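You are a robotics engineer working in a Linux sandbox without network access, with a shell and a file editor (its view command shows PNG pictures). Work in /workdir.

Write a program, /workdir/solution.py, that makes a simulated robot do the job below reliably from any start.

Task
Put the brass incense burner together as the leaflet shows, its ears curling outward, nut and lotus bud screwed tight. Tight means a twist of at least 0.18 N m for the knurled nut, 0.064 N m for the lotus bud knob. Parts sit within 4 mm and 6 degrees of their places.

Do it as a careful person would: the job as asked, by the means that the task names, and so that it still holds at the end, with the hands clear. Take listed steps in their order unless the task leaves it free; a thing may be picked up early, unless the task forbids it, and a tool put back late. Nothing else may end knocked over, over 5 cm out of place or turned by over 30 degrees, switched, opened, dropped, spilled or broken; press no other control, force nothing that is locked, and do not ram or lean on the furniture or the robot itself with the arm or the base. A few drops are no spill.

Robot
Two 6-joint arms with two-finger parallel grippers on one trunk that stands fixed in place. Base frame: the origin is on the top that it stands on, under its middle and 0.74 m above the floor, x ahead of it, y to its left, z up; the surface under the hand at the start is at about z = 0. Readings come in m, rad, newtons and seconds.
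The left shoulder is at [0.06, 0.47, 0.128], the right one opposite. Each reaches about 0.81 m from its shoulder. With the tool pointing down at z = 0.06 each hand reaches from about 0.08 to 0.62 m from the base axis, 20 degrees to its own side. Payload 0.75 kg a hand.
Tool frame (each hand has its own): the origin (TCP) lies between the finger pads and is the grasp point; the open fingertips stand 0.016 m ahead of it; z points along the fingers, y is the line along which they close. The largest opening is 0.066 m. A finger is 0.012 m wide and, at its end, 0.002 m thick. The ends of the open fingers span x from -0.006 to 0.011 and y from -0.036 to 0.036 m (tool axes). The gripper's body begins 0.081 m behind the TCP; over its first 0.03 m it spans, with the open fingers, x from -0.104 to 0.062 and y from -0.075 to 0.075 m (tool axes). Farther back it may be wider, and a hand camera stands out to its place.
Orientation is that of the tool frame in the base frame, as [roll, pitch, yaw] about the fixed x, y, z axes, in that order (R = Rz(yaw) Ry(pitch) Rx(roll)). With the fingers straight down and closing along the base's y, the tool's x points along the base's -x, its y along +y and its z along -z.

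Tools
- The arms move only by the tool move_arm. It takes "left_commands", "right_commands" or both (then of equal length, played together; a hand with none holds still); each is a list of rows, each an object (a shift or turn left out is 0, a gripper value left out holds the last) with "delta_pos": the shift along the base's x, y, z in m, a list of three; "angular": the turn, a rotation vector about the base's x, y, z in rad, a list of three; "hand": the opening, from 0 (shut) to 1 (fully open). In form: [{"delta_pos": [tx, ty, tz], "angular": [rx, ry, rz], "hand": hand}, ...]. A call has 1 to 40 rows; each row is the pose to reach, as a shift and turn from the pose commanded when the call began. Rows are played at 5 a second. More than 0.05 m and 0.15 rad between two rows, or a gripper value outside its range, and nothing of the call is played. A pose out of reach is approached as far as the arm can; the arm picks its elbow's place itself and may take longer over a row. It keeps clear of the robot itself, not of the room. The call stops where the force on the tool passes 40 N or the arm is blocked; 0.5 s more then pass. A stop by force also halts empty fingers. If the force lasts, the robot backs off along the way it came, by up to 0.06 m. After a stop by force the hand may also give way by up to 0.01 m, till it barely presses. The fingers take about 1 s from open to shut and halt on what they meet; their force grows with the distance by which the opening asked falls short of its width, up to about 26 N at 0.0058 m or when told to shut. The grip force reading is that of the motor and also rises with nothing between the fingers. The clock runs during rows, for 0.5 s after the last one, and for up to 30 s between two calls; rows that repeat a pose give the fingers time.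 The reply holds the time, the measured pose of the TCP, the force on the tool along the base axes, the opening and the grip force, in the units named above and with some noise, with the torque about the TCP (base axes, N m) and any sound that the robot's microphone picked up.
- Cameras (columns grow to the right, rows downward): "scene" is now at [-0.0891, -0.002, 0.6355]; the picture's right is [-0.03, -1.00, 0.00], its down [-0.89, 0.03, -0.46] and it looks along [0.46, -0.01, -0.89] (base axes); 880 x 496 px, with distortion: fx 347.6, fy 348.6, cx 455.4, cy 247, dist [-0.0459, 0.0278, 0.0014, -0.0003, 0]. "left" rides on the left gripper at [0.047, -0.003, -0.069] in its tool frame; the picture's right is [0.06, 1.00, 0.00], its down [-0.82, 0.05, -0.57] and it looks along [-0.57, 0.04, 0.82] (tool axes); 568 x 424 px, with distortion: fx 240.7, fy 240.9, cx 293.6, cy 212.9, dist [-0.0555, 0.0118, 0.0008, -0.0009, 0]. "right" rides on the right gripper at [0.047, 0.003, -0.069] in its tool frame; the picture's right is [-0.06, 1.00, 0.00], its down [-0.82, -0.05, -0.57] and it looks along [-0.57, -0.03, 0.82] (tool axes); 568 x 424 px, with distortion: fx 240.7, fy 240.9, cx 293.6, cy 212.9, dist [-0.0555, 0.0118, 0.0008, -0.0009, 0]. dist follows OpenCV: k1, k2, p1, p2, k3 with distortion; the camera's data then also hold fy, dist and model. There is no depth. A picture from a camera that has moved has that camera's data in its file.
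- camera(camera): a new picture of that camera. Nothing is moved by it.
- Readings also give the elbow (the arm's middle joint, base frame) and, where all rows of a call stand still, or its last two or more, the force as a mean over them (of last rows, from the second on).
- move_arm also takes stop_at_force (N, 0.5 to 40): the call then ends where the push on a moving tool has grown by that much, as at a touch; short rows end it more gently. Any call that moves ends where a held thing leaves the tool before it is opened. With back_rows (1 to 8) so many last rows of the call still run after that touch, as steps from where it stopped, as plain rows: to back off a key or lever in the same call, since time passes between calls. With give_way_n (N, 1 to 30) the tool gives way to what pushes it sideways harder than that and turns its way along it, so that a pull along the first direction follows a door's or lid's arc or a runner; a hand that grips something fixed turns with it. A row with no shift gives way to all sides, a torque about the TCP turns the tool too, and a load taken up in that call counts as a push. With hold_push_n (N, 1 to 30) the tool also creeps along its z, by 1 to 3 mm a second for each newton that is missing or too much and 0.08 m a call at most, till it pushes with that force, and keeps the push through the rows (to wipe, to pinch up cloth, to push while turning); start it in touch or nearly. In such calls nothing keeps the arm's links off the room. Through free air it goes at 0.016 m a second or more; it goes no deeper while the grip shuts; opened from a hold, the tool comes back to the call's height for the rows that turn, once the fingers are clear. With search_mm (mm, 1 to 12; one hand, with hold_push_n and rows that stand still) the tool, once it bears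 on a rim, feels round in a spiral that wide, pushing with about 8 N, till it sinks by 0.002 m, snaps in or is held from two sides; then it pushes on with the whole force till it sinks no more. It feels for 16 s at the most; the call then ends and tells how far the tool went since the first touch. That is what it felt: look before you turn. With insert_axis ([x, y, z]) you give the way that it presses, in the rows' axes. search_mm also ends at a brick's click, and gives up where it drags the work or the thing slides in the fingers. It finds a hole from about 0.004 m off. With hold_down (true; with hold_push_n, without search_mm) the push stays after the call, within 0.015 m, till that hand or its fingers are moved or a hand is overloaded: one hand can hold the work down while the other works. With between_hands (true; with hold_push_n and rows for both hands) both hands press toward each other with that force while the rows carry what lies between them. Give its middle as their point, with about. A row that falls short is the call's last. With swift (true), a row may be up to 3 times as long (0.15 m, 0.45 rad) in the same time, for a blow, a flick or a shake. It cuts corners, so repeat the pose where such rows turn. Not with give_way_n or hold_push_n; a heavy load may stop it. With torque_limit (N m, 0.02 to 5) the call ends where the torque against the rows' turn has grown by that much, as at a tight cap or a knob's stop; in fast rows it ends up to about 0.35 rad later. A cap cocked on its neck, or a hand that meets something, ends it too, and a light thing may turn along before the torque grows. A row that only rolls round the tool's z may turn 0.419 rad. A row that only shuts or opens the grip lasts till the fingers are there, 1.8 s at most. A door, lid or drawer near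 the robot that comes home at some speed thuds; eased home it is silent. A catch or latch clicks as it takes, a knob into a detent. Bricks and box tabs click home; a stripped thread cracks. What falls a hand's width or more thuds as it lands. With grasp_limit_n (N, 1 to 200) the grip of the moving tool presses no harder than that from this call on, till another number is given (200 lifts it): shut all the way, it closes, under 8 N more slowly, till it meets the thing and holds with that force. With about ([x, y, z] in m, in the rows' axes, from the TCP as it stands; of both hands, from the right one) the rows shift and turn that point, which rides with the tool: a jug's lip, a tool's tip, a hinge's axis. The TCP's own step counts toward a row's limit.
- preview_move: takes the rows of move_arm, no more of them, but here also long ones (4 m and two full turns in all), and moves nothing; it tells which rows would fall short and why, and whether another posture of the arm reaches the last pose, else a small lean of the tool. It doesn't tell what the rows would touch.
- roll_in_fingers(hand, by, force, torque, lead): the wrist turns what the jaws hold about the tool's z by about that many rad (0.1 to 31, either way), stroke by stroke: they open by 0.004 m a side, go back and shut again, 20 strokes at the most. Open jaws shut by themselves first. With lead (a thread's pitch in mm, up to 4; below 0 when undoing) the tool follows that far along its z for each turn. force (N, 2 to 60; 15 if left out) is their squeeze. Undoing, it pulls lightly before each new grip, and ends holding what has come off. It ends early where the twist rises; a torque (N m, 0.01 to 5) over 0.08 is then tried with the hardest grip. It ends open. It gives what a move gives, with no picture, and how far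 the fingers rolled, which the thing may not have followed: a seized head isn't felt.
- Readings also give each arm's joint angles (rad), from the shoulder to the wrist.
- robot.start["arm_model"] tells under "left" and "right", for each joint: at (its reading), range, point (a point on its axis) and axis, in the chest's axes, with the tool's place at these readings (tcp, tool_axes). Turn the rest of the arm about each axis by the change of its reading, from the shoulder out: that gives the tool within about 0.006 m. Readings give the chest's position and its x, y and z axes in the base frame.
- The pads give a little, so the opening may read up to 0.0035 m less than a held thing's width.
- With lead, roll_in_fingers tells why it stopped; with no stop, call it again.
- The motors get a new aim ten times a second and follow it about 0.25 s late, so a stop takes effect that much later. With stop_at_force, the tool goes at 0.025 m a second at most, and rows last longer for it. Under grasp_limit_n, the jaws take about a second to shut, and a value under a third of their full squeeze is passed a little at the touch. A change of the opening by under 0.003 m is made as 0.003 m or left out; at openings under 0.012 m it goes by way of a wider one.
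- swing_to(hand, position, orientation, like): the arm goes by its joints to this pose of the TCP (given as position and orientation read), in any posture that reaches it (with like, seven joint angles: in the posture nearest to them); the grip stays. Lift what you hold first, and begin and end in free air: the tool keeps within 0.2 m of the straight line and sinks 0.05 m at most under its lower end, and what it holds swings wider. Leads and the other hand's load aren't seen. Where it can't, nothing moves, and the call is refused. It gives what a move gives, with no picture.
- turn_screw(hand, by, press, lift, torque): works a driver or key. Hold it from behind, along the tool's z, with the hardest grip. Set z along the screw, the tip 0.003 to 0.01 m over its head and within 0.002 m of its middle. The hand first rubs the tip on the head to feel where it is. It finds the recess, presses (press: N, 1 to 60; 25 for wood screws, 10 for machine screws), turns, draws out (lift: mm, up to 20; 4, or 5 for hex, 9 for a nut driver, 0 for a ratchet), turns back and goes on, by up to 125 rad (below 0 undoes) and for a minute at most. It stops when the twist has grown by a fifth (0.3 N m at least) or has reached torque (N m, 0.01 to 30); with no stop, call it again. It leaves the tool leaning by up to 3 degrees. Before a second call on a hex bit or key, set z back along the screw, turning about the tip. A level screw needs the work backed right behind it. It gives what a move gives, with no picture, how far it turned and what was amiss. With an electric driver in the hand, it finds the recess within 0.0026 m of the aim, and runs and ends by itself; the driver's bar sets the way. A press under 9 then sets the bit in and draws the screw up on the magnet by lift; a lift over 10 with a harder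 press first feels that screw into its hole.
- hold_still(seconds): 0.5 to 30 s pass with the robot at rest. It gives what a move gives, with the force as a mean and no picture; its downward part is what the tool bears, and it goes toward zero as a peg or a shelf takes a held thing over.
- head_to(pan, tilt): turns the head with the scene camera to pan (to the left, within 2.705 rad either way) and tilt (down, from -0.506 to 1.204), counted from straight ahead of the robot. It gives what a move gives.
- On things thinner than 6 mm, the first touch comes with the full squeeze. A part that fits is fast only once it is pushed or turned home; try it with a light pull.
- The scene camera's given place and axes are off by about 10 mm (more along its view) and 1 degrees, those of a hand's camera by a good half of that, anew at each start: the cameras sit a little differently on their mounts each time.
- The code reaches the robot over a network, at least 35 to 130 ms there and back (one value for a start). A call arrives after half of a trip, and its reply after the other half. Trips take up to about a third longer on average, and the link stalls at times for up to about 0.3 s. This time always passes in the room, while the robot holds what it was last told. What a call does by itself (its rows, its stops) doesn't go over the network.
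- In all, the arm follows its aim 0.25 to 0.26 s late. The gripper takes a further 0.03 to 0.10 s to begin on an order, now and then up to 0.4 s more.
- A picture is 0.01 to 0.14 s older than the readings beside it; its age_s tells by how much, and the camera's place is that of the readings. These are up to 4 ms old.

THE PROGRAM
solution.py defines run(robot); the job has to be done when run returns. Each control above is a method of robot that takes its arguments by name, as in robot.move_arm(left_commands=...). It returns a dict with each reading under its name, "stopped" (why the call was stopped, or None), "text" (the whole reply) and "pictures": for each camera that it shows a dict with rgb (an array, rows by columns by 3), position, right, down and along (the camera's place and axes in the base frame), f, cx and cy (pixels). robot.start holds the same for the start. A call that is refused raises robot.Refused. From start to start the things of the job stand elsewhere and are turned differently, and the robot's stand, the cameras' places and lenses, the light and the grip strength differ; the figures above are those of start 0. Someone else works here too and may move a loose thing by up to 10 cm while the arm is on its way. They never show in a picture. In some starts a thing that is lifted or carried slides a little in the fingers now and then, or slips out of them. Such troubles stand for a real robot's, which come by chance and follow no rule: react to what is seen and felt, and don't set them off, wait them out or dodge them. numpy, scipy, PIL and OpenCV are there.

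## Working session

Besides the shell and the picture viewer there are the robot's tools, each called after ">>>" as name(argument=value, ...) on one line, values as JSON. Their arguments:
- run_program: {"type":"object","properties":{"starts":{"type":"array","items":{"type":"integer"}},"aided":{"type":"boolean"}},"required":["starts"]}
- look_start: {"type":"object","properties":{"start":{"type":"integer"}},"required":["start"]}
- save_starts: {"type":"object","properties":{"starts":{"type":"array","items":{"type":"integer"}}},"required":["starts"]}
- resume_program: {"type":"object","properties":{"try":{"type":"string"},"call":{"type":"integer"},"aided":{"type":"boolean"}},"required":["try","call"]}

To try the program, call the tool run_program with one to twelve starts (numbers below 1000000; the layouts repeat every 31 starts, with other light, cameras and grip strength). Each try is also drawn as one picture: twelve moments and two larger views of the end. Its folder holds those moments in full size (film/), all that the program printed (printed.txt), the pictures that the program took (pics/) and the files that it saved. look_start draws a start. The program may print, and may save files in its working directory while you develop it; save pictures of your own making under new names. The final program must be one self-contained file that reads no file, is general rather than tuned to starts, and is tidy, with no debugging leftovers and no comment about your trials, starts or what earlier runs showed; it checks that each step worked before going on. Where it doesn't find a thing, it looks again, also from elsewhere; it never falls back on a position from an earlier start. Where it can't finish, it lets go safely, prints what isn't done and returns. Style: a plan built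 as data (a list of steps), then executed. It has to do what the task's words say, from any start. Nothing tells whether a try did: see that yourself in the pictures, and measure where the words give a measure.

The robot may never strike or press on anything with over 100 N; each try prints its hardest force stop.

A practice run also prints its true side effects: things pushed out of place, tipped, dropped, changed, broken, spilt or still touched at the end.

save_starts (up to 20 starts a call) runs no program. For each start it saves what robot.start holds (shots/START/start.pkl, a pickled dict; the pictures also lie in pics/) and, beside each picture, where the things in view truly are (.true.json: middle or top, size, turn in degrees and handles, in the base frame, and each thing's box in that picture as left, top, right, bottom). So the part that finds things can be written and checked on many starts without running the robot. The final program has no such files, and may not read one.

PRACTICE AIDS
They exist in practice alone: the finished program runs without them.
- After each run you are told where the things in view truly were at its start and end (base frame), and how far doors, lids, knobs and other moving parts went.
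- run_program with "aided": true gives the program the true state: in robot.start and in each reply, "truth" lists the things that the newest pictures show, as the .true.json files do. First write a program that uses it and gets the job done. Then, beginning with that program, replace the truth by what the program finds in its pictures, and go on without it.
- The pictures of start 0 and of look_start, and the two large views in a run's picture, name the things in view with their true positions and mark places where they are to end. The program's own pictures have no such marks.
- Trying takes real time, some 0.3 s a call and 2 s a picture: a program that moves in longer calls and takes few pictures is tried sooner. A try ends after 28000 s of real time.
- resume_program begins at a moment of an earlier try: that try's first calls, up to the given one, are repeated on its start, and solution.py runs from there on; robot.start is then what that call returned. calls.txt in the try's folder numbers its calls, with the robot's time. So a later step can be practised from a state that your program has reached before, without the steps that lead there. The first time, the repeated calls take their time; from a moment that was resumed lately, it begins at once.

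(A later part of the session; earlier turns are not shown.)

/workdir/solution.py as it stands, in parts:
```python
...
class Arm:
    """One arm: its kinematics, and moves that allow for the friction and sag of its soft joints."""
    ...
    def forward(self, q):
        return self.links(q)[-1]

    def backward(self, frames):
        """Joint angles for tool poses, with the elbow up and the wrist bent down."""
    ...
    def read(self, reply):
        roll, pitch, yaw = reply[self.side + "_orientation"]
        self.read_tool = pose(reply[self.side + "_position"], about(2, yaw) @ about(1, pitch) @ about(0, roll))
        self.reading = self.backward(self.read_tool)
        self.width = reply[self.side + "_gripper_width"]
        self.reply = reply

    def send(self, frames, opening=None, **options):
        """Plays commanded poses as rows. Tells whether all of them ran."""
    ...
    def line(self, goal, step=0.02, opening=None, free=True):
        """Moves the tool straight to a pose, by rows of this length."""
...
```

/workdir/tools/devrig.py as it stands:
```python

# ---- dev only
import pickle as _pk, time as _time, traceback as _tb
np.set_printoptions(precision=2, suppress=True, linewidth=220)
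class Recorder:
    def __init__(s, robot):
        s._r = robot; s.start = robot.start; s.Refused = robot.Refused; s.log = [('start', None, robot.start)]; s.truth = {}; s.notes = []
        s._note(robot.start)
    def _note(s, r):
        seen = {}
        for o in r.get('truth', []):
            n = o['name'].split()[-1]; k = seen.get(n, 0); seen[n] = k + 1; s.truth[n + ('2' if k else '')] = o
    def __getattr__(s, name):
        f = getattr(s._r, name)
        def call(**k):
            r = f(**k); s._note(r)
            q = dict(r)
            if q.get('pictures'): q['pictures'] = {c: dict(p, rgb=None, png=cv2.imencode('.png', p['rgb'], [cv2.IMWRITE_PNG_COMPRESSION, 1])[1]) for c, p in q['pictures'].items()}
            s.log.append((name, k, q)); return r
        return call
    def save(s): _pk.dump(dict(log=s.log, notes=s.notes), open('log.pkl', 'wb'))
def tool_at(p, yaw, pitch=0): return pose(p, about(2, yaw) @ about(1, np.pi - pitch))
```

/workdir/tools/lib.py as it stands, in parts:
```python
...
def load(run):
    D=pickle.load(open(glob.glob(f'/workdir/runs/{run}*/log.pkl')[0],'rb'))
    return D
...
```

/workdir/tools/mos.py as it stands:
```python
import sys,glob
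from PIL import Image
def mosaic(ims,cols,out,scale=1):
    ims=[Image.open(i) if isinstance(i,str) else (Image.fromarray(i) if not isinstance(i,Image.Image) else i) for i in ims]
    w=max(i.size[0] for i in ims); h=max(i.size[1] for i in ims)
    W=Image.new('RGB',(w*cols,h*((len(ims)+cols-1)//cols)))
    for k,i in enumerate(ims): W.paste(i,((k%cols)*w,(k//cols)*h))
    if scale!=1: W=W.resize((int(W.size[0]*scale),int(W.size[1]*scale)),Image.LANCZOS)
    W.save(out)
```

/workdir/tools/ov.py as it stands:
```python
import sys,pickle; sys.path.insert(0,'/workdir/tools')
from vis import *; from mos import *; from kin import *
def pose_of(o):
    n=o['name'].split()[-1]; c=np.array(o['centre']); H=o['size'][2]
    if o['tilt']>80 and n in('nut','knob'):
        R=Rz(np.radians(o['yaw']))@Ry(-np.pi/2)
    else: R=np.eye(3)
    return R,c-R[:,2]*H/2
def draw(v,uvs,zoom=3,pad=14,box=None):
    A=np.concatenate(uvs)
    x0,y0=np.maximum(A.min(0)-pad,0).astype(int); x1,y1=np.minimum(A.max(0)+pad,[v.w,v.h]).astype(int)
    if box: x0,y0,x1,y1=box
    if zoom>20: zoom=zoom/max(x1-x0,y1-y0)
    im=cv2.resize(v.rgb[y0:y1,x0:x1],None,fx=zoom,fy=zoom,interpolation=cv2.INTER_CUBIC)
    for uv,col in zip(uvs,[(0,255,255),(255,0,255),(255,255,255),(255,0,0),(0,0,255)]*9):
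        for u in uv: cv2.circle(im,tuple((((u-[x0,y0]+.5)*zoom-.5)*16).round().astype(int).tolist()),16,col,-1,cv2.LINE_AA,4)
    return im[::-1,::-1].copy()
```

View /workdir/start0/pics/000_scene.png

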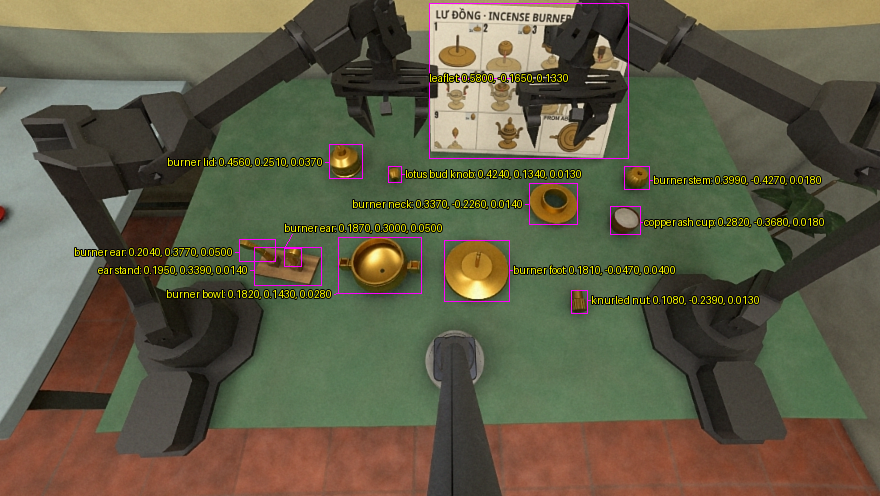

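```bash
cd /workdir; cat tools/fing.py tools/col.py tools/hid.py; ls runs view; python -c "
import json;d=json.load(open('shots/0/pics/000_scene.true.json'));print(json.dumps(d)[:2500])"; ls shots/0 shots/0/pics
```

```text
import sys; sys.path.insert(0,'/workdir/tools')
from ov import *
np.set_printoptions(precision=2,suppress=True,linewidth=200)
def fpts(p,w):
    A,B,C,D=p[0:3],p[3:6],np.r_[p[6:8],-30],np.r_[p[8:10],-25]
    X=[];T=[]
    for s in(1,-1):
        for a,b,u in((D,A,np.linspace(0,.96,30)),(A,B,np.linspace(.15,.85,12)),(B,C,np.linspace(.04,1,30))):
            P=(a+(b-a)*u[:,None])/1e3+[0,w/2,0]; X.append(P*[1,s,1]); T.append(np.tile(-s*unit(b-a)*[1,s,1],(len(u),1)))
    return np.concatenate(X),np.concatenate(T)
S=[]
def add(pic,st,h,key):
    v=View(pic); p,R=P(st,h); v.p=R.T@(v.p-p); v.R=R.T@v.R; S.append(dict(v=v,w=st[h+'_gripper_width'],key=key))
for s in range(31):
    st=pickle.load(open(f'/workdir/shots/{s}/start.pkl','rb'))
    for h in('left','right'): add(st['pictures'][h],st,h,(s,h))
L=pickle.load(open('/workdir/runs/008_start0/log.pkl','rb'))
for i in(151,154,179,182,156,161,189):
    r=L[i][2]; h=L[i][1]['camera']; add(r['pictures'][h],r['state'],h,(0,h))
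for s in S[:2]+S[-3:]: print(s['v'].p*1e3,s['v'].R.T.round(4).tolist(),s['w'])
keys=sorted({s['key'] for s in S}); E={k:(np.eye(3),np.zeros(3)) for k in keys}
p=np.array([7,0,16,-4,0,14,-15,0,20,22.]); p0=p.copy()
for s in S[:62]:
    X,T=fpts(p,s['w']); E[s['key']]=(np.eye(3),coarse(s['v'],X,T,np.ones(len(X),bool),np.eye(3),np.zeros(3),30,(.94,.97,1,1.03,1.06),'dark')[0][1])
for reach in [14,14,12,10,8,8,6,5,4,3,3,2,2,2,2,2]:
    m=10; H=np.zeros((m+6*len(keys),)*2); b=np.zeros(len(H))
    for s in S:
        R,t=E[s['key']]; X,T=fpts(p,s['w']); G,J,off,w,uv=lin(s['v'],X,T,np.ones(len(X),bool),R,t,reach,'dark'); s['uv']=uv; s['q']=(w>.5).mean()
        if s['w']<.06: w=w*5
        Jp=np.stack([(((fpts(p+.01*e,s['w'])[0]-X)@R.T)*G).sum(1)/.01 for e in np.eye(10)],1)
        j=keys.index(s['key']); A=np.c_[Jp,J]; ix=np.r_[:m,m+6*j:m+6*j+6]
        H[np.ix_(ix,ix)]+=A.T@(A*w[:,None]); b[ix]+=A.T@(w*off)
    for j,k in enumerate(keys):
        ix=np.r_[m+6*j:m+6*j+6]; pr=np.r_[[1/.003**2]*3,[1/.007**2]*3]*.3; H[ix,ix]+=pr; b[ix]-=pr*np.r_[E[k][1],logrot(E[k][0])]
    H[range(m),range(m)]+=.05; b[:m]-=.05*(p-p0)
    x=np.linalg.solve(H,b); p=p+x[:m]
    for j,k in enumerate(keys): E[k]=(rotvec(x[m+6*j+3:m+6*j+6])@E[k][0],E[k][1]+x[m+6*j:m+6*j+3])
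print(p,np.array([s['q'] for s in S]))
A=np.array([np.r_[E[k][1]*1e3,np.degrees(logrot(E[k][0]))] for k in keys]); print(A.mean(0),A.std(0),abs(A).max(0)); print(A[:4])
mosaic([draw(s['v'],[s['uv'][::2]],1,box=(0,100,568,424)) for s in S[:3]+S[-7:-4]],3,'/workdir/view/a.png')
def hand_points(width=0.066):
    P=[]
    for s in(-1,1):
        for z,x0,x1,t in((0.014,-0.004,0.009,0.003),(-0.005,-0.01,0.014,0.008),(-0.03,-0.018,0.022,0.018),(-0.06,-0.028,0.03,0.028)):
            P+=[(x,s*(width/2+u),z) for x in(x0,x1) for u in(0,t)]
    P+=[(x,y,z) for z in(-0.081,-0.111) for x in(-0.035,0,0.04) for y in(-0.075,-0.04,0,0.04,0.075)]
    P+=[(x,y,z) for x,z in((-0.07,-0.085),(-0.104,-0.085),(-0.115,-0.125),(0.062,-0.081),(0.058,-0.06),(0.062,-0.11),(0.04,-0.16),(-0.06,-0.16),(0.03,-0.21),(-0.03,-0.21)) for y in(-0.025,0.025)]
    return np.array(P)
def clearance(h,p,R,obs,width=0.066):
    W=hand_points(width)@R.T+p; c=W[:,2].min()
    for x,y,r,top in obs:
        c=min(c,np.maximum(np.hypot(W[:,0]-x,W[:,1]-y)-r,W[:,2]-top).min())
    return c
def obstacles(truth):
    O=[(0,0,0.06,0.06),(0,0,0.045,0.7),(0.06,0.47,0.11,0.2),(0.06,-0.47,0.11,0.2)]
    for n,o in truth.items():
        c=o['centre']
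        if n=='leaflet': O+=[(c[0],c[1]+d,0.11,0.27) for d in(-.16,-.08,0,.08,.16)]
        elif n=='foot': O+=[(c[0],c[1],0.066,0.02),(c[0],c[1],0.02,0.08)]
        else: O.append((c[0],c[1],max(o['size'][:2])/2+(.01 if n in('nut','knob') else 0),o['foot_top_z'][1]))
    return O
import sys; sys.path.insert(0,'/workdir/tools')
from ov import *
np.set_printoptions(precision=1,suppress=True,linewidth=200)
M={}
import io,contextlib
with contextlib.redirect_stdout(io.StringIO()): import fing
rows=[]
for n in('foot','bowl','neck'):
    for s in pickle.load(open(f'/workdir/view/fit_{n}.pkl','rb')):
        if s['q']<.5 or s['t0'][2]>.01: continue
        h=s['cam']; st=int(s['run'].split('start')[1]); Rm,tm=fing.E[(st,h)]
        p,R=P(s['state'],h)
        # fitted object in read-world; fingers at (Rm,tm) in read tool
        Ro,to=Rm.T@R.T@s['R'],Rm.T@(R.T@(s['t']-p)-tm)   # object in true tool
        ax=R@Ro[:,2]; tilt=np.cross(ax,[0,0,1]); Rt=rotvec(tilt)@R
        top=np.array([0,0,.03]); pt=s['t0']+top-Rt@(to+Ro@top)
        rows.append((s['run'],h,s['id'],n,Q(s['state'],h),(pt-p)*1e3,np.degrees(tilt),np.linalg.norm(to)))
rows.sort(key=lambda r:(r[0],r[1],int(r[2].split(':')[1])))
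for r in rows: print(r[2],r[1][0],r[3],'q',r[4],'dp',r[5],'tilt',r[6][:2])
print('-----')
def jac(h,q):
    p,R=fk(h,q); J=[]
    for j in range(6):
        p1,R1=fk(h,q+1e-6*np.eye(6)[j]); J.append(np.r_[p1-p,logrot(R1@R.T)*1]/1e-6) if 0 else J.append(np.r_[(p1-p)/1e-6,Rot.from_matrix(R1@R.T).as_rotvec()/1e-6])
    return np.array(J).T
def grav(h,q):
    def U(q):
        p,R=fk(h,q); e=L1*np.cos(q[1]+OFF); w=e+L2*np.cos(q[1]+q[2])
        return 9.81*(0.8*e*.7+0.9*(e+w)/2+1.1*(w+0.08*R[2,2]-0.01*R[2,0]))
    return -np.array([(U(q+1e-6*e)-U(q))/1e-6 for e in np.eye(6)])
import itertools
for name,use in(('offsets',0),('+flex',1),('+backlash',2)):
  print(name)
  for key,g in itertools.groupby(sorted(rows,key=lambda r:(r[0][-1],r[1])),key=lambda r:(r[0][-1],r[1])):
    g=list(g); A=[];b=[]
    if len(g)<6: continue
    for r in g:
        J=jac(r[1],r[4])[:5]; tq=grav(r[1],r[4]); sc=np.array([1e3,1e3,1e3,57.3*2.5,57.3*2.5])
        B=np.c_[J*.025,J*tq*[0,.003,.005,.02,.02,0]*(use>0),J*np.tanh(tq/.05)*.01*(use>1)]
        A.append(B*sc[:,None]); b.append(np.r_[r[5],r[6][:2]*2.5])
    A=np.concatenate(A); b=np.concatenate(b); x=np.linalg.solve(A.T@A+np.eye(18),A.T@b); res=(b-A@x).reshape(-1,5)/[1,1,1,2.5,2.5]
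    print(key,len(g),'off',np.degrees(x[:6]*.025),'flex',x[7:11],'bl',x[13:17],'rms',res.std(0))
runs:
003_start1
004_start0
005_start0
006_start0
007_start0
008_start0
009_start1
009_start7
010_start1
010_start2
010_start9

view:
a.png
b.png
bowl.png
fit_bowl.pkl
fit_cup.pkl
fit_foot.pkl
fit_knob.pkl
fit_lid.pkl
fit_neck.pkl
fit_nut.pkl
fit_stem.pkl
s0.png
s1.png
sc0.png
sc1.png
sc2.png
scene_cal.pkl
stand.png
{"time_s": 0.0, "things": [{"name": "burner foot", "centre": [0.181, -0.047, 0.04], "size": [0.132, 0.132, 0.08], "yaw": 111.0, "tilt": 0, "foot_top_z": [0.0, 0.08], "box": [444, 240, 509, 301]}, {"name": "burner stem", "centre": [0.399, -0.427, 0.018], "size": [0.05, 0.05, 0.036], "yaw": 64.0, "tilt": 0, "foot_top_z": [0.0, 0.036], "box": [624, 166, 649, 189]}, {"name": "burner bowl", "centre": [0.182, 0.143, 0.028], "size": [0.157, 0.112, 0.056], "yaw": -93.0, "tilt": 0, "foot_top_z": [0.0, 0.056], "box": [338, 237, 421, 293]}, {"name": "burner ear", "centre": [0.187, 0.3, 0.05], "size": [0.039, 0.011, 0.085], "yaw": -102.0, "tilt": 1, "foot_top_z": [0.008, 0.093], "box": [284, 248, 301, 266]}, {"name": "burner ear", "centre": [0.204, 0.377, 0.05], "size": [0.039, 0.011, 0.085], "yaw": 78.0, "tilt": 1, "foot_top_z": [0.008, 0.093], "box": [239, 239, 275, 261]}, {"name": "burner neck", "centre": [0.337, -0.226, 0.014], "size": [0.108, 0.108, 0.028], "yaw": -102.0, "tilt": 0, "foot_top_z": [0.0, 0.028], "box": [529, 183, 577, 224]}, {"name": "copper ash cup", "centre": [0.282, -0.368, 0.018], "size": [0.055, 0.055, 0.036], "yaw": 109.0, "tilt": 0, "foot_top_z": [0.0, 0.036], "box": [610, 206, 640, 234]}, {"name": "burner lid", "centre": [0.456, 0.251, 0.037], "size": [0.072, 0.072, 0.073], "yaw": 105.0, "tilt": 0, "foot_top_z": [0.0, 0.073], "box": [329, 144, 362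, 178]}, {"name": "knurled nut", "centre": [0.108, -0.239, 0.013], "size": [0.027, 0.027, 0.039], "yaw": -2.0, "tilt": 90, "foot_top_z": [0.0, 0.027], "box": [571, 290, 587, 313]}, {"name": "lotus bud knob", "centre": [0.424, 0.134, 0.013], "size": [0.027, 0.027, 0.042], "yaw": -170.0, "tilt": 90, "foot_top_z": [0.0, 0.027], "box": [388, 166, 401, 182]}, {"name": "leaflet", "centre": [0.58, -0.165, 0.133], "size": [0.42, 0.193, 0.265], "yaw": -94.0, "tilt": 0, "foot_top_z": [0.0, 0.265], "box": [429, 3, 628, 158]}, {"name": "ear stand", "centre": [0.195, 0.339, 0.014], "size": [0.12, 0.06, 0.028], "yaw": -102.0, "tilt": 0, "foot_top_z": [0.0, 0.028], "box": [254, 247, 321, 285]}]}
shots/0:
pics
start.pkl

shots/0/pics:
000_left.json
000_left.png
000_left.true.json
000_right.json
000_right.png
000_right.true.json
000_scene.json
000_scene.png
000_scene.true.json
```

```bash
cd /workdir; cat > /tmp/t2.py <<'E'

def run(robot):
    R=Recorder(robot)
    try:
        a=Arm(R,'left'); a.line(tool_at([.25,.1,.18],-1.0))
        c=a.backward(a.command); r0=a.reading.copy()
        for k in range(5):
            a.send([a.command]*2); print('hold',(a.reading-r0)*1e3, a.reply['t'])
        a.read(R.hold_still(seconds=3)); print('still',(a.reading-r0)*1e3, a.reply['t'])
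        for j,st in((0,1.5),(2,3),(1,4)):
            for k,d in enumerate([1]*8+[-1]*12):
                c[j]+=d*st*1e-3; a.send([a.forward(c)]*2); print(j,d,(a.reading-c)*1e3,(a.reading-r0)*1e3)
    finally: R.save()
E
cat src/[a-f]_*.py tools/devrig.py /tmp/t2.py > solution.py
```

```text
(no output)
```

>>> run_program(starts=[1], aided=true)

```text
start 1: the program ran to its end; ended at 70 s after 67 calls; force stops 0; side effects: none; picture: runs/011_start1/film.png
truly, at the start (base frame, m): burner foot middle [0.229, 0.051, 0.04], turned 95.0 degrees; burner stem middle [0.338, 0.167, 0.018], turned -99.0 degrees; burner bowl middle [0.233, -0.147, 0.028], turned 43.0 degrees; burner ear middle [0.348, -0.319, 0.05], turned 109.0 degrees; burner ear middle [0.373, -0.393, 0.05], turned -71.0 degrees; burner neck middle [0.046, 0.211, 0.014], turned -107.0 degrees; copper ash cup middle [0.285, 0.342, 0.018], turned 11.0 degrees; burner lid middle [0.077, -0.137, 0.037], turned 78.0 degrees; knurled nut middle [0.17, 0.173, 0.013], turned -153.0 degrees; lotus bud knob middle [0.356, 0.084, 0.013], turned -64.0 degrees; ear stand middle [0.36, -0.356, 0.014], turned 109.0 degrees
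truly, at the end (base frame, m): burner foot middle [0.229, 0.051, 0.04], turned 95.0 degrees; burner stem middle [0.338, 0.167, 0.018], turned -99.0 degrees; burner bowl middle [0.233, -0.147, 0.028], turned 43.0 degrees; burner ear middle [0.348, -0.319, 0.05], turned 109.0 degrees; burner ear middle [0.373, -0.393, 0.05], turned -71.0 degrees; burner neck middle [0.046, 0.211, 0.014], turned -107.0 degrees; copper ash cup middle [0.285, 0.342, 0.018], turned 11.0 degrees; burner lid middle [0.077, -0.137, 0.037], turned 78.0 degrees; knurled nut middle [0.17, 0.173, 0.013], turned -153.0 degrees; lotus bud knob middle [0.356, 0.084, 0.013], turned -64.0 degrees; ear stand middle [0.36, -0.356, 0.014], turned 109.0 degrees; leaflet middle [-0.163, 0.103, 0.133], turned 89.0 degrees
-11.31   3.47]
2 -1 [-2.05 23.9  10.96  6.66 -2.59 -4.67] [ -8.42   6.7   12.09  -1.64 -11.93   3.72]
2 -1 [-1.84 23.62 10.98  6.66  0.66 -4.45] [-8.21  6.42  9.12 -1.63 -8.68  3.94]
2 -1 [-2.34 23.1   9.98  5.02  1.02 -5.79] [-8.72  5.9   5.11 -3.27 -8.33  2.61]
2 -1 [-1.53 23.79  7.96  4.23  3.26 -4.9 ] [-7.91  6.59  0.1  -4.07 -6.09  3.49]
2 -1 [-1.39 23.52 11.01  4.15  2.47 -3.75] [-7.76  6.32  0.14 -4.15 -6.87  4.65]
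2 -1 [-1.81 23.06 14.98  5.72 -1.9  -4.34] [ -8.18   5.85   1.11  -2.58 -11.25   4.05]
2 -1 [-2.11 22.92 16.82  5.91 -2.6  -4.66] [ -8.49   5.72  -0.04  -2.39 -11.95   3.73]
2 -1 [-2.23 24.5  10.2   6.39  0.46 -5.83] [-8.6   7.3  -9.66 -1.91 -8.89  2.57]
2 -1 [-2.17 23.86 10.1   6.49  3.22 -5.77] [ -8.54   6.65 -12.77  -1.81  -6.13   2.62]
1 1 [-2.38 20.4   8.66  6.49  4.11 -5.98] [ -8.75   7.2  -14.21  -1.81  -5.23   2.41]
1 1 [-2.27 16.86  8.01  6.49  4.3  -5.87] [ -8.65   7.66 -14.86  -1.81  -5.04   2.52]
1 1 [-2.77 13.33  9.03  8.68  1.01 -4.61] [ -9.14   8.13 -13.84   0.38  -8.33   3.78]
1 1 [-2.66  9.89  9.24  8.68  0.24 -4.51] [ -9.04   8.69 -13.63   0.38  -9.1    3.89]
1 1 [-2.35 15.14  9.17  8.01 -1.98 -4.13] [ -8.72  17.94 -13.69  -0.29 -11.32   4.27]
1 1 [-2.32 14.79  8.67  7.72 -2.14 -4.06] [ -8.69  21.59 -14.2   -0.57 -11.48   4.33]
1 1 [-3.36 11.39  9.16  9.72 -3.04 -5.33] [ -9.73  22.19 -13.7    1.42 -12.38   3.07]
1 1 [-2.45 16.65  8.06  8.69 -0.25 -3.29] [ -8.83  31.45 -14.81   0.39  -9.59   5.11]
1 -1 [-2.75 19.9   9.11  8.87 -2.55 -3.62] [ -9.12  30.7  -13.75   0.58 -11.89   4.78]
1 -1 [-2.64 23.64  9.83  8.87 -3.   -3.51] [ -9.02  30.43 -13.04   0.58 -12.34   4.88]
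1 -1 [-2.62 27.65  9.51  8.59  0.3  -3.44] [ -8.99  30.45 -13.36   0.29  -9.05   4.95]
1 -1 [-2.41 31.76  9.01  8.59  0.68 -3.23] [ -8.78  30.56 -13.85   0.3   -8.66   5.16]
1 -1 [-2.51 36.02  8.3   8.59  1.13 -3.33] [ -8.89  30.82 -14.57   0.3   -8.21   5.06]
1 -1 [-2.66 39.56  8.28  8.68  0.62 -3.49] [ -9.04  30.36 -14.59   0.39  -8.72   4.9 ]
1 -1 [-2.66 43.52  8.    8.68  0.94 -3.49] [ -9.04  30.32 -14.87   0.39  -8.41   4.9 ]
1 -1 [-3.72 47.77  6.96  6.66  1.54 -4.33] [-10.09  30.57 -15.91  -1.63  -7.81   4.06]
1 -1 [-2.87 50.16  8.25  4.85 -0.32 -4.3 ] [ -9.24  28.95 -14.62  -3.44  -9.66   4.1 ]
1 -1 [-2.77 50.18  6.87  7.33  0.26 -4.46] [ -9.14  24.98 -16.    -0.96  -9.09   3.93]
1 -1 [-2.98 53.87  5.97  7.33  1.47 -4.67] [ -9.35  24.66 -16.9   -0.96  -7.88   3.72]
1 -1 [-3.97 52.41  6.02  9.91  1.09 -5.94] [-10.35  19.21 -16.84   1.61  -8.25   2.45]
```

```bash
cd /workdir; head -36 runs/011_start1/printed.txt; python - <<'E'
import pickle
D=pickle.load(open('runs/011_start1/log.pkl','rb'))['log']
print(D[3][2]['text'])
for k in range(1,9): print(D[k][2]['left_joint angles'], D[k][2]['left_position'], D[k][2]['left_orientation'])
E
```

```text
hold [-0.42  0.32 -0.46  0.2  -1.85 -0.45] 3.9
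hold [-1.22  1.18 -2.68  1.2  -0.39 -0.34] 4.9
hold [-1.23  1.91 -4.04  1.2   0.24 -0.34] 5.9
hold [-1.54  1.13 -3.28  1.4  -1.73 -0.68] 6.8
hold [-2.18  1.39 -3.99  1.39 -1.28 -1.32] 7.8
still [-2.49  2.9  -6.45  1.59 -2.31 -1.67] 11.4
0 1 [-3.68 21.07  3.04  9.8   8.42 -8.11] [-2.56  3.87 -7.82  1.5  -0.93  0.29]
0 1 [-4.03 21.09  3.01  7.8   8.23 -6.75] [-1.4   3.89 -7.86 -0.49 -1.11  1.64]
0 1 [-5.63 21.3   3.05  8.    5.99 -6.88] [-1.5   4.1  -7.81 -0.3  -3.35  1.51]
0 1 [-6.81 21.18  3.55  8.    5.61 -6.56] [-1.18  3.98 -7.32 -0.3  -3.73  1.83]
0 1 [-6.08 20.93  4.24  8.01  5.16 -2.33] [ 1.05  3.73 -6.63 -0.29 -4.19  6.06]
0 1 [-6.41 21.44  3.86  8.01  5.03 -1.17] [ 2.22  4.24 -7.01 -0.28 -4.32  7.23]
0 1 [-6.85 22.29  3.32  8.01  4.71 -2.11] [ 3.27  5.09 -7.55 -0.29 -4.63  6.28]
0 1 [-6.12 22.18  4.83  8.01  3.32 -1.88] [ 5.51  4.97 -6.04 -0.28 -6.02  6.51]
0 -1 [-4.3  22.07  5.32  8.01  2.94 -1.56] [ 5.83  4.86 -5.55 -0.28 -6.41  6.83]
0 -1 [-2.8  22.1   5.6   8.01  2.62 -2.56] [ 5.83  4.9  -5.27 -0.29 -6.72  5.83]
0 -1 [-1.41 22.44  5.46  8.01  2.43 -2.67] [ 5.72  5.24 -5.41 -0.29 -6.92  5.72]
0 -1 [ 0.09 22.48  5.74  8.01  2.1  -1.67] [ 5.72  5.28 -5.12 -0.28 -7.24  6.72]
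0 -1 [ 0.42 22.8   5.62  8.01  1.9  -2.84] [ 4.55  5.6  -5.24 -0.29 -7.44  5.55]
0 -1 [ 0.65 22.63  5.87  8.01  1.84 -4.12] [ 3.28  5.43 -5.   -0.29 -7.51  4.28]
0 -1 [ 1.09 22.64  6.18  8.01  1.51 -3.18] [ 2.21  5.44 -4.69 -0.29 -7.84  5.21]
0 -1 [ 1.1  22.39  7.21  8.01  0.73 -2.67] [ 0.73  5.19 -3.66 -0.29 -8.62  5.72]
0 -1 [ 1.43 22.64  6.52  8.01  1.17 -2.84] [-0.44  5.44 -4.35 -0.29 -8.18  5.55]
0 -1 [ 1.76 22.97  6.39  8.01  0.97 -2.01] [-1.62  5.77 -4.48 -0.28 -8.38  6.38]
0 -1 [ 0.81 23.14  6.48  8.01  0.7  -2.46] [-4.06  5.94 -4.38 -0.28 -8.64  5.94]
0 -1 [ 1.78 23.14  6.49  8.01  0.7  -2.99] [-4.59  5.94 -4.38 -0.29 -8.64  5.41]
2 1 [ 1.48 22.43  4.82  8.2  -1.91 -3.32] [ -4.89   5.23  -3.04  -0.1  -11.26   5.07]
2 1 [-1.6  22.84  2.6  10.01 -0.92 -3.6 ] [ -7.98   5.63  -2.27   1.72 -10.26   4.79]
2 1 [-2.04 22.14  0.91  8.01 -1.72 -4.82] [ -8.41   4.94  -0.95  -0.29 -11.06   3.57]
2 1 [-1.48 22.58  0.66  7.72 -1.91 -4.23] [ -7.85   5.37   1.79  -0.58 -11.26   4.16]
2 1 [-2.42 22.1   4.4   9.23 -3.01 -5.33] [ -8.79   4.9    8.54   0.94 -12.36   3.06]
2 1 [-1.39 22.26  2.2   5.05 -2.36 -3.84] [ -7.77   5.05   9.33  -3.25 -11.7    4.55]
2 1 [-2.33 23.08  2.12  6.56 -0.93 -4.93] [ -8.7    5.88  12.25  -1.74 -10.28   3.46]
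2 1 [-2.38 23.44  4.07  5.98 -0.27 -4.91] [-8.75  6.24 17.21 -2.32 -9.62  3.49]
2 -1 [-2.38 23.48  7.35  5.98 -0.59 -4.91] [-8.75  6.28 17.48 -2.32 -9.93  3.49]
2 -1 [-2.38 23.44 10.07  5.98 -0.27 -4.91] [-8.75  6.24 17.21 -2.32 -9.62  3.49]
t: 4.9
left_position: [0.2503, 0.0971, 0.1771]
left_orientation: [3.136, -0.007, 2.14]
left_wrist_force: [-4.4, 9.7, -2.2]
left_mean force: [-4.61, 9.87, -2.36]
left_wrist_torque: [0.3, 0.14, 0.09]
left_gripper_width: 0.066
left_gripper_force: 0.1
left_joint angles: [1.101, 0.215, 0.0, 1.463, -0.003, 1.473, 0.099]
left_elbow: [0.115, 0.3611, 0.409]
right_position: [0.3403, -0.0999, 0.2295]
right_orientation: [-3.129, -0.005, -3.14]
right_wrist_force: [1.4, 0.4, 1.5]
right_mean force: [0.9, 0.39, 0.5]
right_wrist_torque: [-0.02, 0.1, 0.03]
right_gripper_width: 0.066
right_gripper_force: 0.1
right_joint angles: [0.923, 0.396, 0.0, 1.018, -0.003, 1.742, 0.922]
right_elbow: [0.163, -0.334, 0.3823]
left joints allow a turn about the tool's z of: [3.142, -2.967]
chest position: [-0.0, -0.0002, 0.1279]
chest axes: [[1.0, 0.0, 0.0], [0.0, 1.0, 0.0], [0.0, 0.0, 1.0]]
head pan, tilt: [-0.019, 1.121]
[1.1, 0.213, 0.0, 1.464, -0.003, 1.473, 0.099] [0.2502, 0.0979, 0.1768] [3.137, -0.009, 2.141]
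[1.101, 0.213, 0.0, 1.464, -0.003, 1.473, 0.099] [0.2503, 0.0974, 0.1768] [3.137, -0.007, 2.141]
[1.101, 0.215, 0.0, 1.463, -0.003, 1.473, 0.099] [0.2503, 0.0971, 0.1771] [3.136, -0.007, 2.14]
[1.101, 0.215, 0.0, 1.463, -0.003, 1.473, 0.099] [0.2504, 0.0969, 0.1772] [3.136, -0.007, 2.14]
[1.101, 0.215, 0.0, 1.461, -0.003, 1.473, 0.099] [0.2504, 0.0967, 0.1773] [3.136, -0.005, 2.14]
[1.101, 0.215, 0.0, 1.461, -0.003, 1.473, 0.099] [0.2502, 0.0965, 0.1774] [3.136, -0.005, 2.14]
[1.101, 0.216, 0.0, 1.459, -0.003, 1.471, 0.099] [0.2505, 0.0957, 0.1775] [3.136, -0.003, 2.14]
[1.101, 0.216, 0.0, 1.459, -0.003, 1.471, 0.098] [0.2505, 0.0956, 0.1775] [3.136, -0.004, 2.138]
```

```bash
cd /workdir; python - <<'E'
import pickle,sys
sys.path.insert(0,'tools')
from lib import *
np.set_printoptions(precision=1,suppress=True,linewidth=200)
D=pickle.load(open('runs/011_start1/log.pkl','rb'))['log']
class R: start=D[0][2]
a=Arm(R,'left')
for k in list(range(0,68,3)):
    r=D[k][2]; a.read(r); q=np.array(r['left_joint angles'])[[0,1,3,4,5,6]]*[-1,1,1,-1,1,-1]
    print(r['t'],r['right_position'],r['right_joint angles'],'| L mine-read',(a.reading-q)*1e3,(a.forward(q)-a.read_tool)[:3,3]*1e3, r['head pan, tilt'])
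E
```

```text
0.0 [0.34, -0.0996, 0.2296] [0.923, 0.396, 0.0, 1.016, 0.0, 1.742, 0.922] | L mine-read [-1.5 -1.7  2.4  1.2 -0.8 -2. ] [ 0.6 -0.   0. ] [-0.019, 1.121]
4.9 [0.3403, -0.0999, 0.2295] [0.923, 0.396, 0.0, 1.018, -0.003, 1.742, 0.922] | L mine-read [-0.2 -1.  -0.2  1.9 -0.7 -1.1] [-0.3  0.  -0.5] [-0.019, 1.121]
7.8 [0.3402, -0.0998, 0.2295] [0.925, 0.396, 0.0, 1.018, -0.003, 1.742, 0.922] | L mine-read [-1.2 -0.8  0.5  2.1 -1.6 -2.1] [ 0.   0.2 -0.2] [-0.019, 1.121]
13.3 [0.3401, -0.0997, 0.2295] [0.925, 0.396, 0.0, 1.018, -0.003, 1.742, 0.922] | L mine-read [-0.4  0.7 -1.4  0.2  0.6 -0.1] [ 0.   0.3 -0.1] [-0.019, 1.121]
16.2 [0.3401, -0.0997, 0.2295] [0.925, 0.396, 0.0, 1.018, -0.003, 1.742, 0.922] | L mine-read [ 1.   0.6 -0.2  0.4 -1.5  0.3] [-0.6  0.1  0.2] [-0.019, 1.121]
19.1 [0.3401, -0.0996, 0.2295] [0.925, 0.396, 0.0, 1.018, -0.003, 1.742, 0.922] | L mine-read [-0.5  1.8 -1.6  0.4  0.7 -0.3] [-0.   0.3  0.3] [-0.019, 1.121]
22.1 [0.3401, -0.0996, 0.2295] [0.925, 0.396, 0.0, 1.018, -0.003, 1.742, 0.922] | L mine-read [-0.3  2.1 -1.   0.4 -0.2 -0.1] [-0.1  0.3  0.6] [-0.019, 1.121]
25.0 [0.34, -0.0996, 0.2295] [0.925, 0.396, 0.0, 1.018, -0.003, 1.742, 0.922] | L mine-read [-0.7  0.3 -0.5  0.4  1.2 -1.5] [ 0.3  0.  -0. ] [-0.019, 1.121]
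27.9 [0.34, -0.0995, 0.2295] [0.925, 0.396, 0.0, 1.018, -0.003, 1.742, 0.922] | L mine-read [ 0.5  0.3 -1.9  0.4  0.5 -0.2] [-0.4  0.2 -0.4] [-0.019, 1.121]
30.8 [0.34, -0.0995, 0.2295] [0.925, 0.396, 0.0, 1.018, -0.003, 1.742, 0.922] | L mine-read [ 2.4  0.8 -1.9  0.4  0.1 -0.4] [-1.2 -0.1 -0.2] [-0.019, 1.121]
33.7 [0.34, -0.0995, 0.2296] [0.925, 0.396, 0.0, 1.018, -0.003, 1.742, 0.922] | L mine-read [-0.4 -0.2  0.5  0.4 -1.4 -2.2] [0.  0.2 0.1] [-0.019, 1.121]
36.6 [0.34, -0.0995, 0.2296] [0.925, 0.396, 0.0, 1.018, -0.003, 1.742, 0.922] | L mine-read [ 0.2 -0.1  1.8 -1.6 -2.  -1.2] [0.2 0.1 0.5] [-0.019, 1.121]
39.5 [0.34, -0.0995, 0.2296] [0.925, 0.396, 0.0, 1.018, -0.003, 1.742, 0.922] | L mine-read [-0.8  1.1 -1.1 -0.6 -0.2 -2.3] [0.2 0.5 0.2] [-0.019, 1.121]
42.3 [0.34, -0.0995, 0.2296] [0.925, 0.396, 0.0, 1.018, -0.003, 1.742, 0.922] | L mine-read [-0.4  1.5 -0.5  0.1 -0.2 -2.1] [0.1 0.3 0.5] [-0.019, 1.121]
45.2 [0.34, -0.0995, 0.2296] [0.925, 0.396, 0.0, 1.018, -0.003, 1.742, 0.922] | L mine-read [ 0.1 -0.6 -0.4 -0.4  0.6 -2.3] [ 0.1 -0.  -0.4] [-0.019, 1.121]
48.1 [0.34, -0.0995, 0.2296] [0.925, 0.396, 0.0, 1.018, -0.005, 1.742, 0.922] | L mine-read [-0.5 -1.4  1.4 -0.7 -2.2 -2.1] [ 0.3  0.2 -0.2] [-0.019, 1.121]
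51.1 [0.34, -0.0995, 0.2296] [0.925, 0.396, 0.0, 1.018, -0.005, 1.742, 0.922] | L mine-read [-0.8  0.  -0.8 -0.1 -0.5 -3.4] [ 0.2  0.4 -0.2] [-0.019, 1.121]
54.0 [0.34, -0.0995, 0.2296] [0.925, 0.396, 0.0, 1.018, -0.005, 1.742, 0.922] | L mine-read [-1.1 -0.5 -0.2  1.1 -0.4 -1.9] [ 0.2  0.2 -0.2] [-0.019, 1.121]
56.9 [0.34, -0.0995, 0.2296] [0.925, 0.396, 0.0, 1.018, -0.005, 1.742, 0.922] | L mine-read [-1.8 -1.  -0.2  2.1 -2.7 -2.7] [ 0.   0.6 -0.5] [-0.019, 1.121]
60.0 [0.34, -0.0995, 0.2296] [0.925, 0.396, 0.0, 1.018, -0.005, 1.742, 0.922] | L mine-read [ 1.  -0.7  0.4  1.3 -2.6 -0.9] [-0.8  0.1 -0.2] [-0.019, 1.121]
62.8 [0.34, -0.0995, 0.2296] [0.925, 0.396, 0.0, 1.018, -0.005, 1.742, 0.922] | L mine-read [ 1.1 -0.3  0.9  1.  -1.5  1.3] [-0.6 -0.2  0.1] [-0.019, 1.121]
65.7 [0.34, -0.0995, 0.2296] [0.925, 0.396, 0.0, 1.018, -0.005, 1.742, 0.922] | L mine-read [-0.1  0.4 -0.4  0.1  0.9 -1.7] [ 0.1 -0.   0. ] [-0.019, 1.121]
68.6 [0.34, -0.0995, 0.2296] [0.925, 0.396, 0.0, 1.018, -0.005, 1.742, 0.922] | L mine-read [ 0.6  0.5 -1.4 -0.3  0.8 -0.1] [-0.3  0.1 -0.2] [-0.019, 1.121]
```

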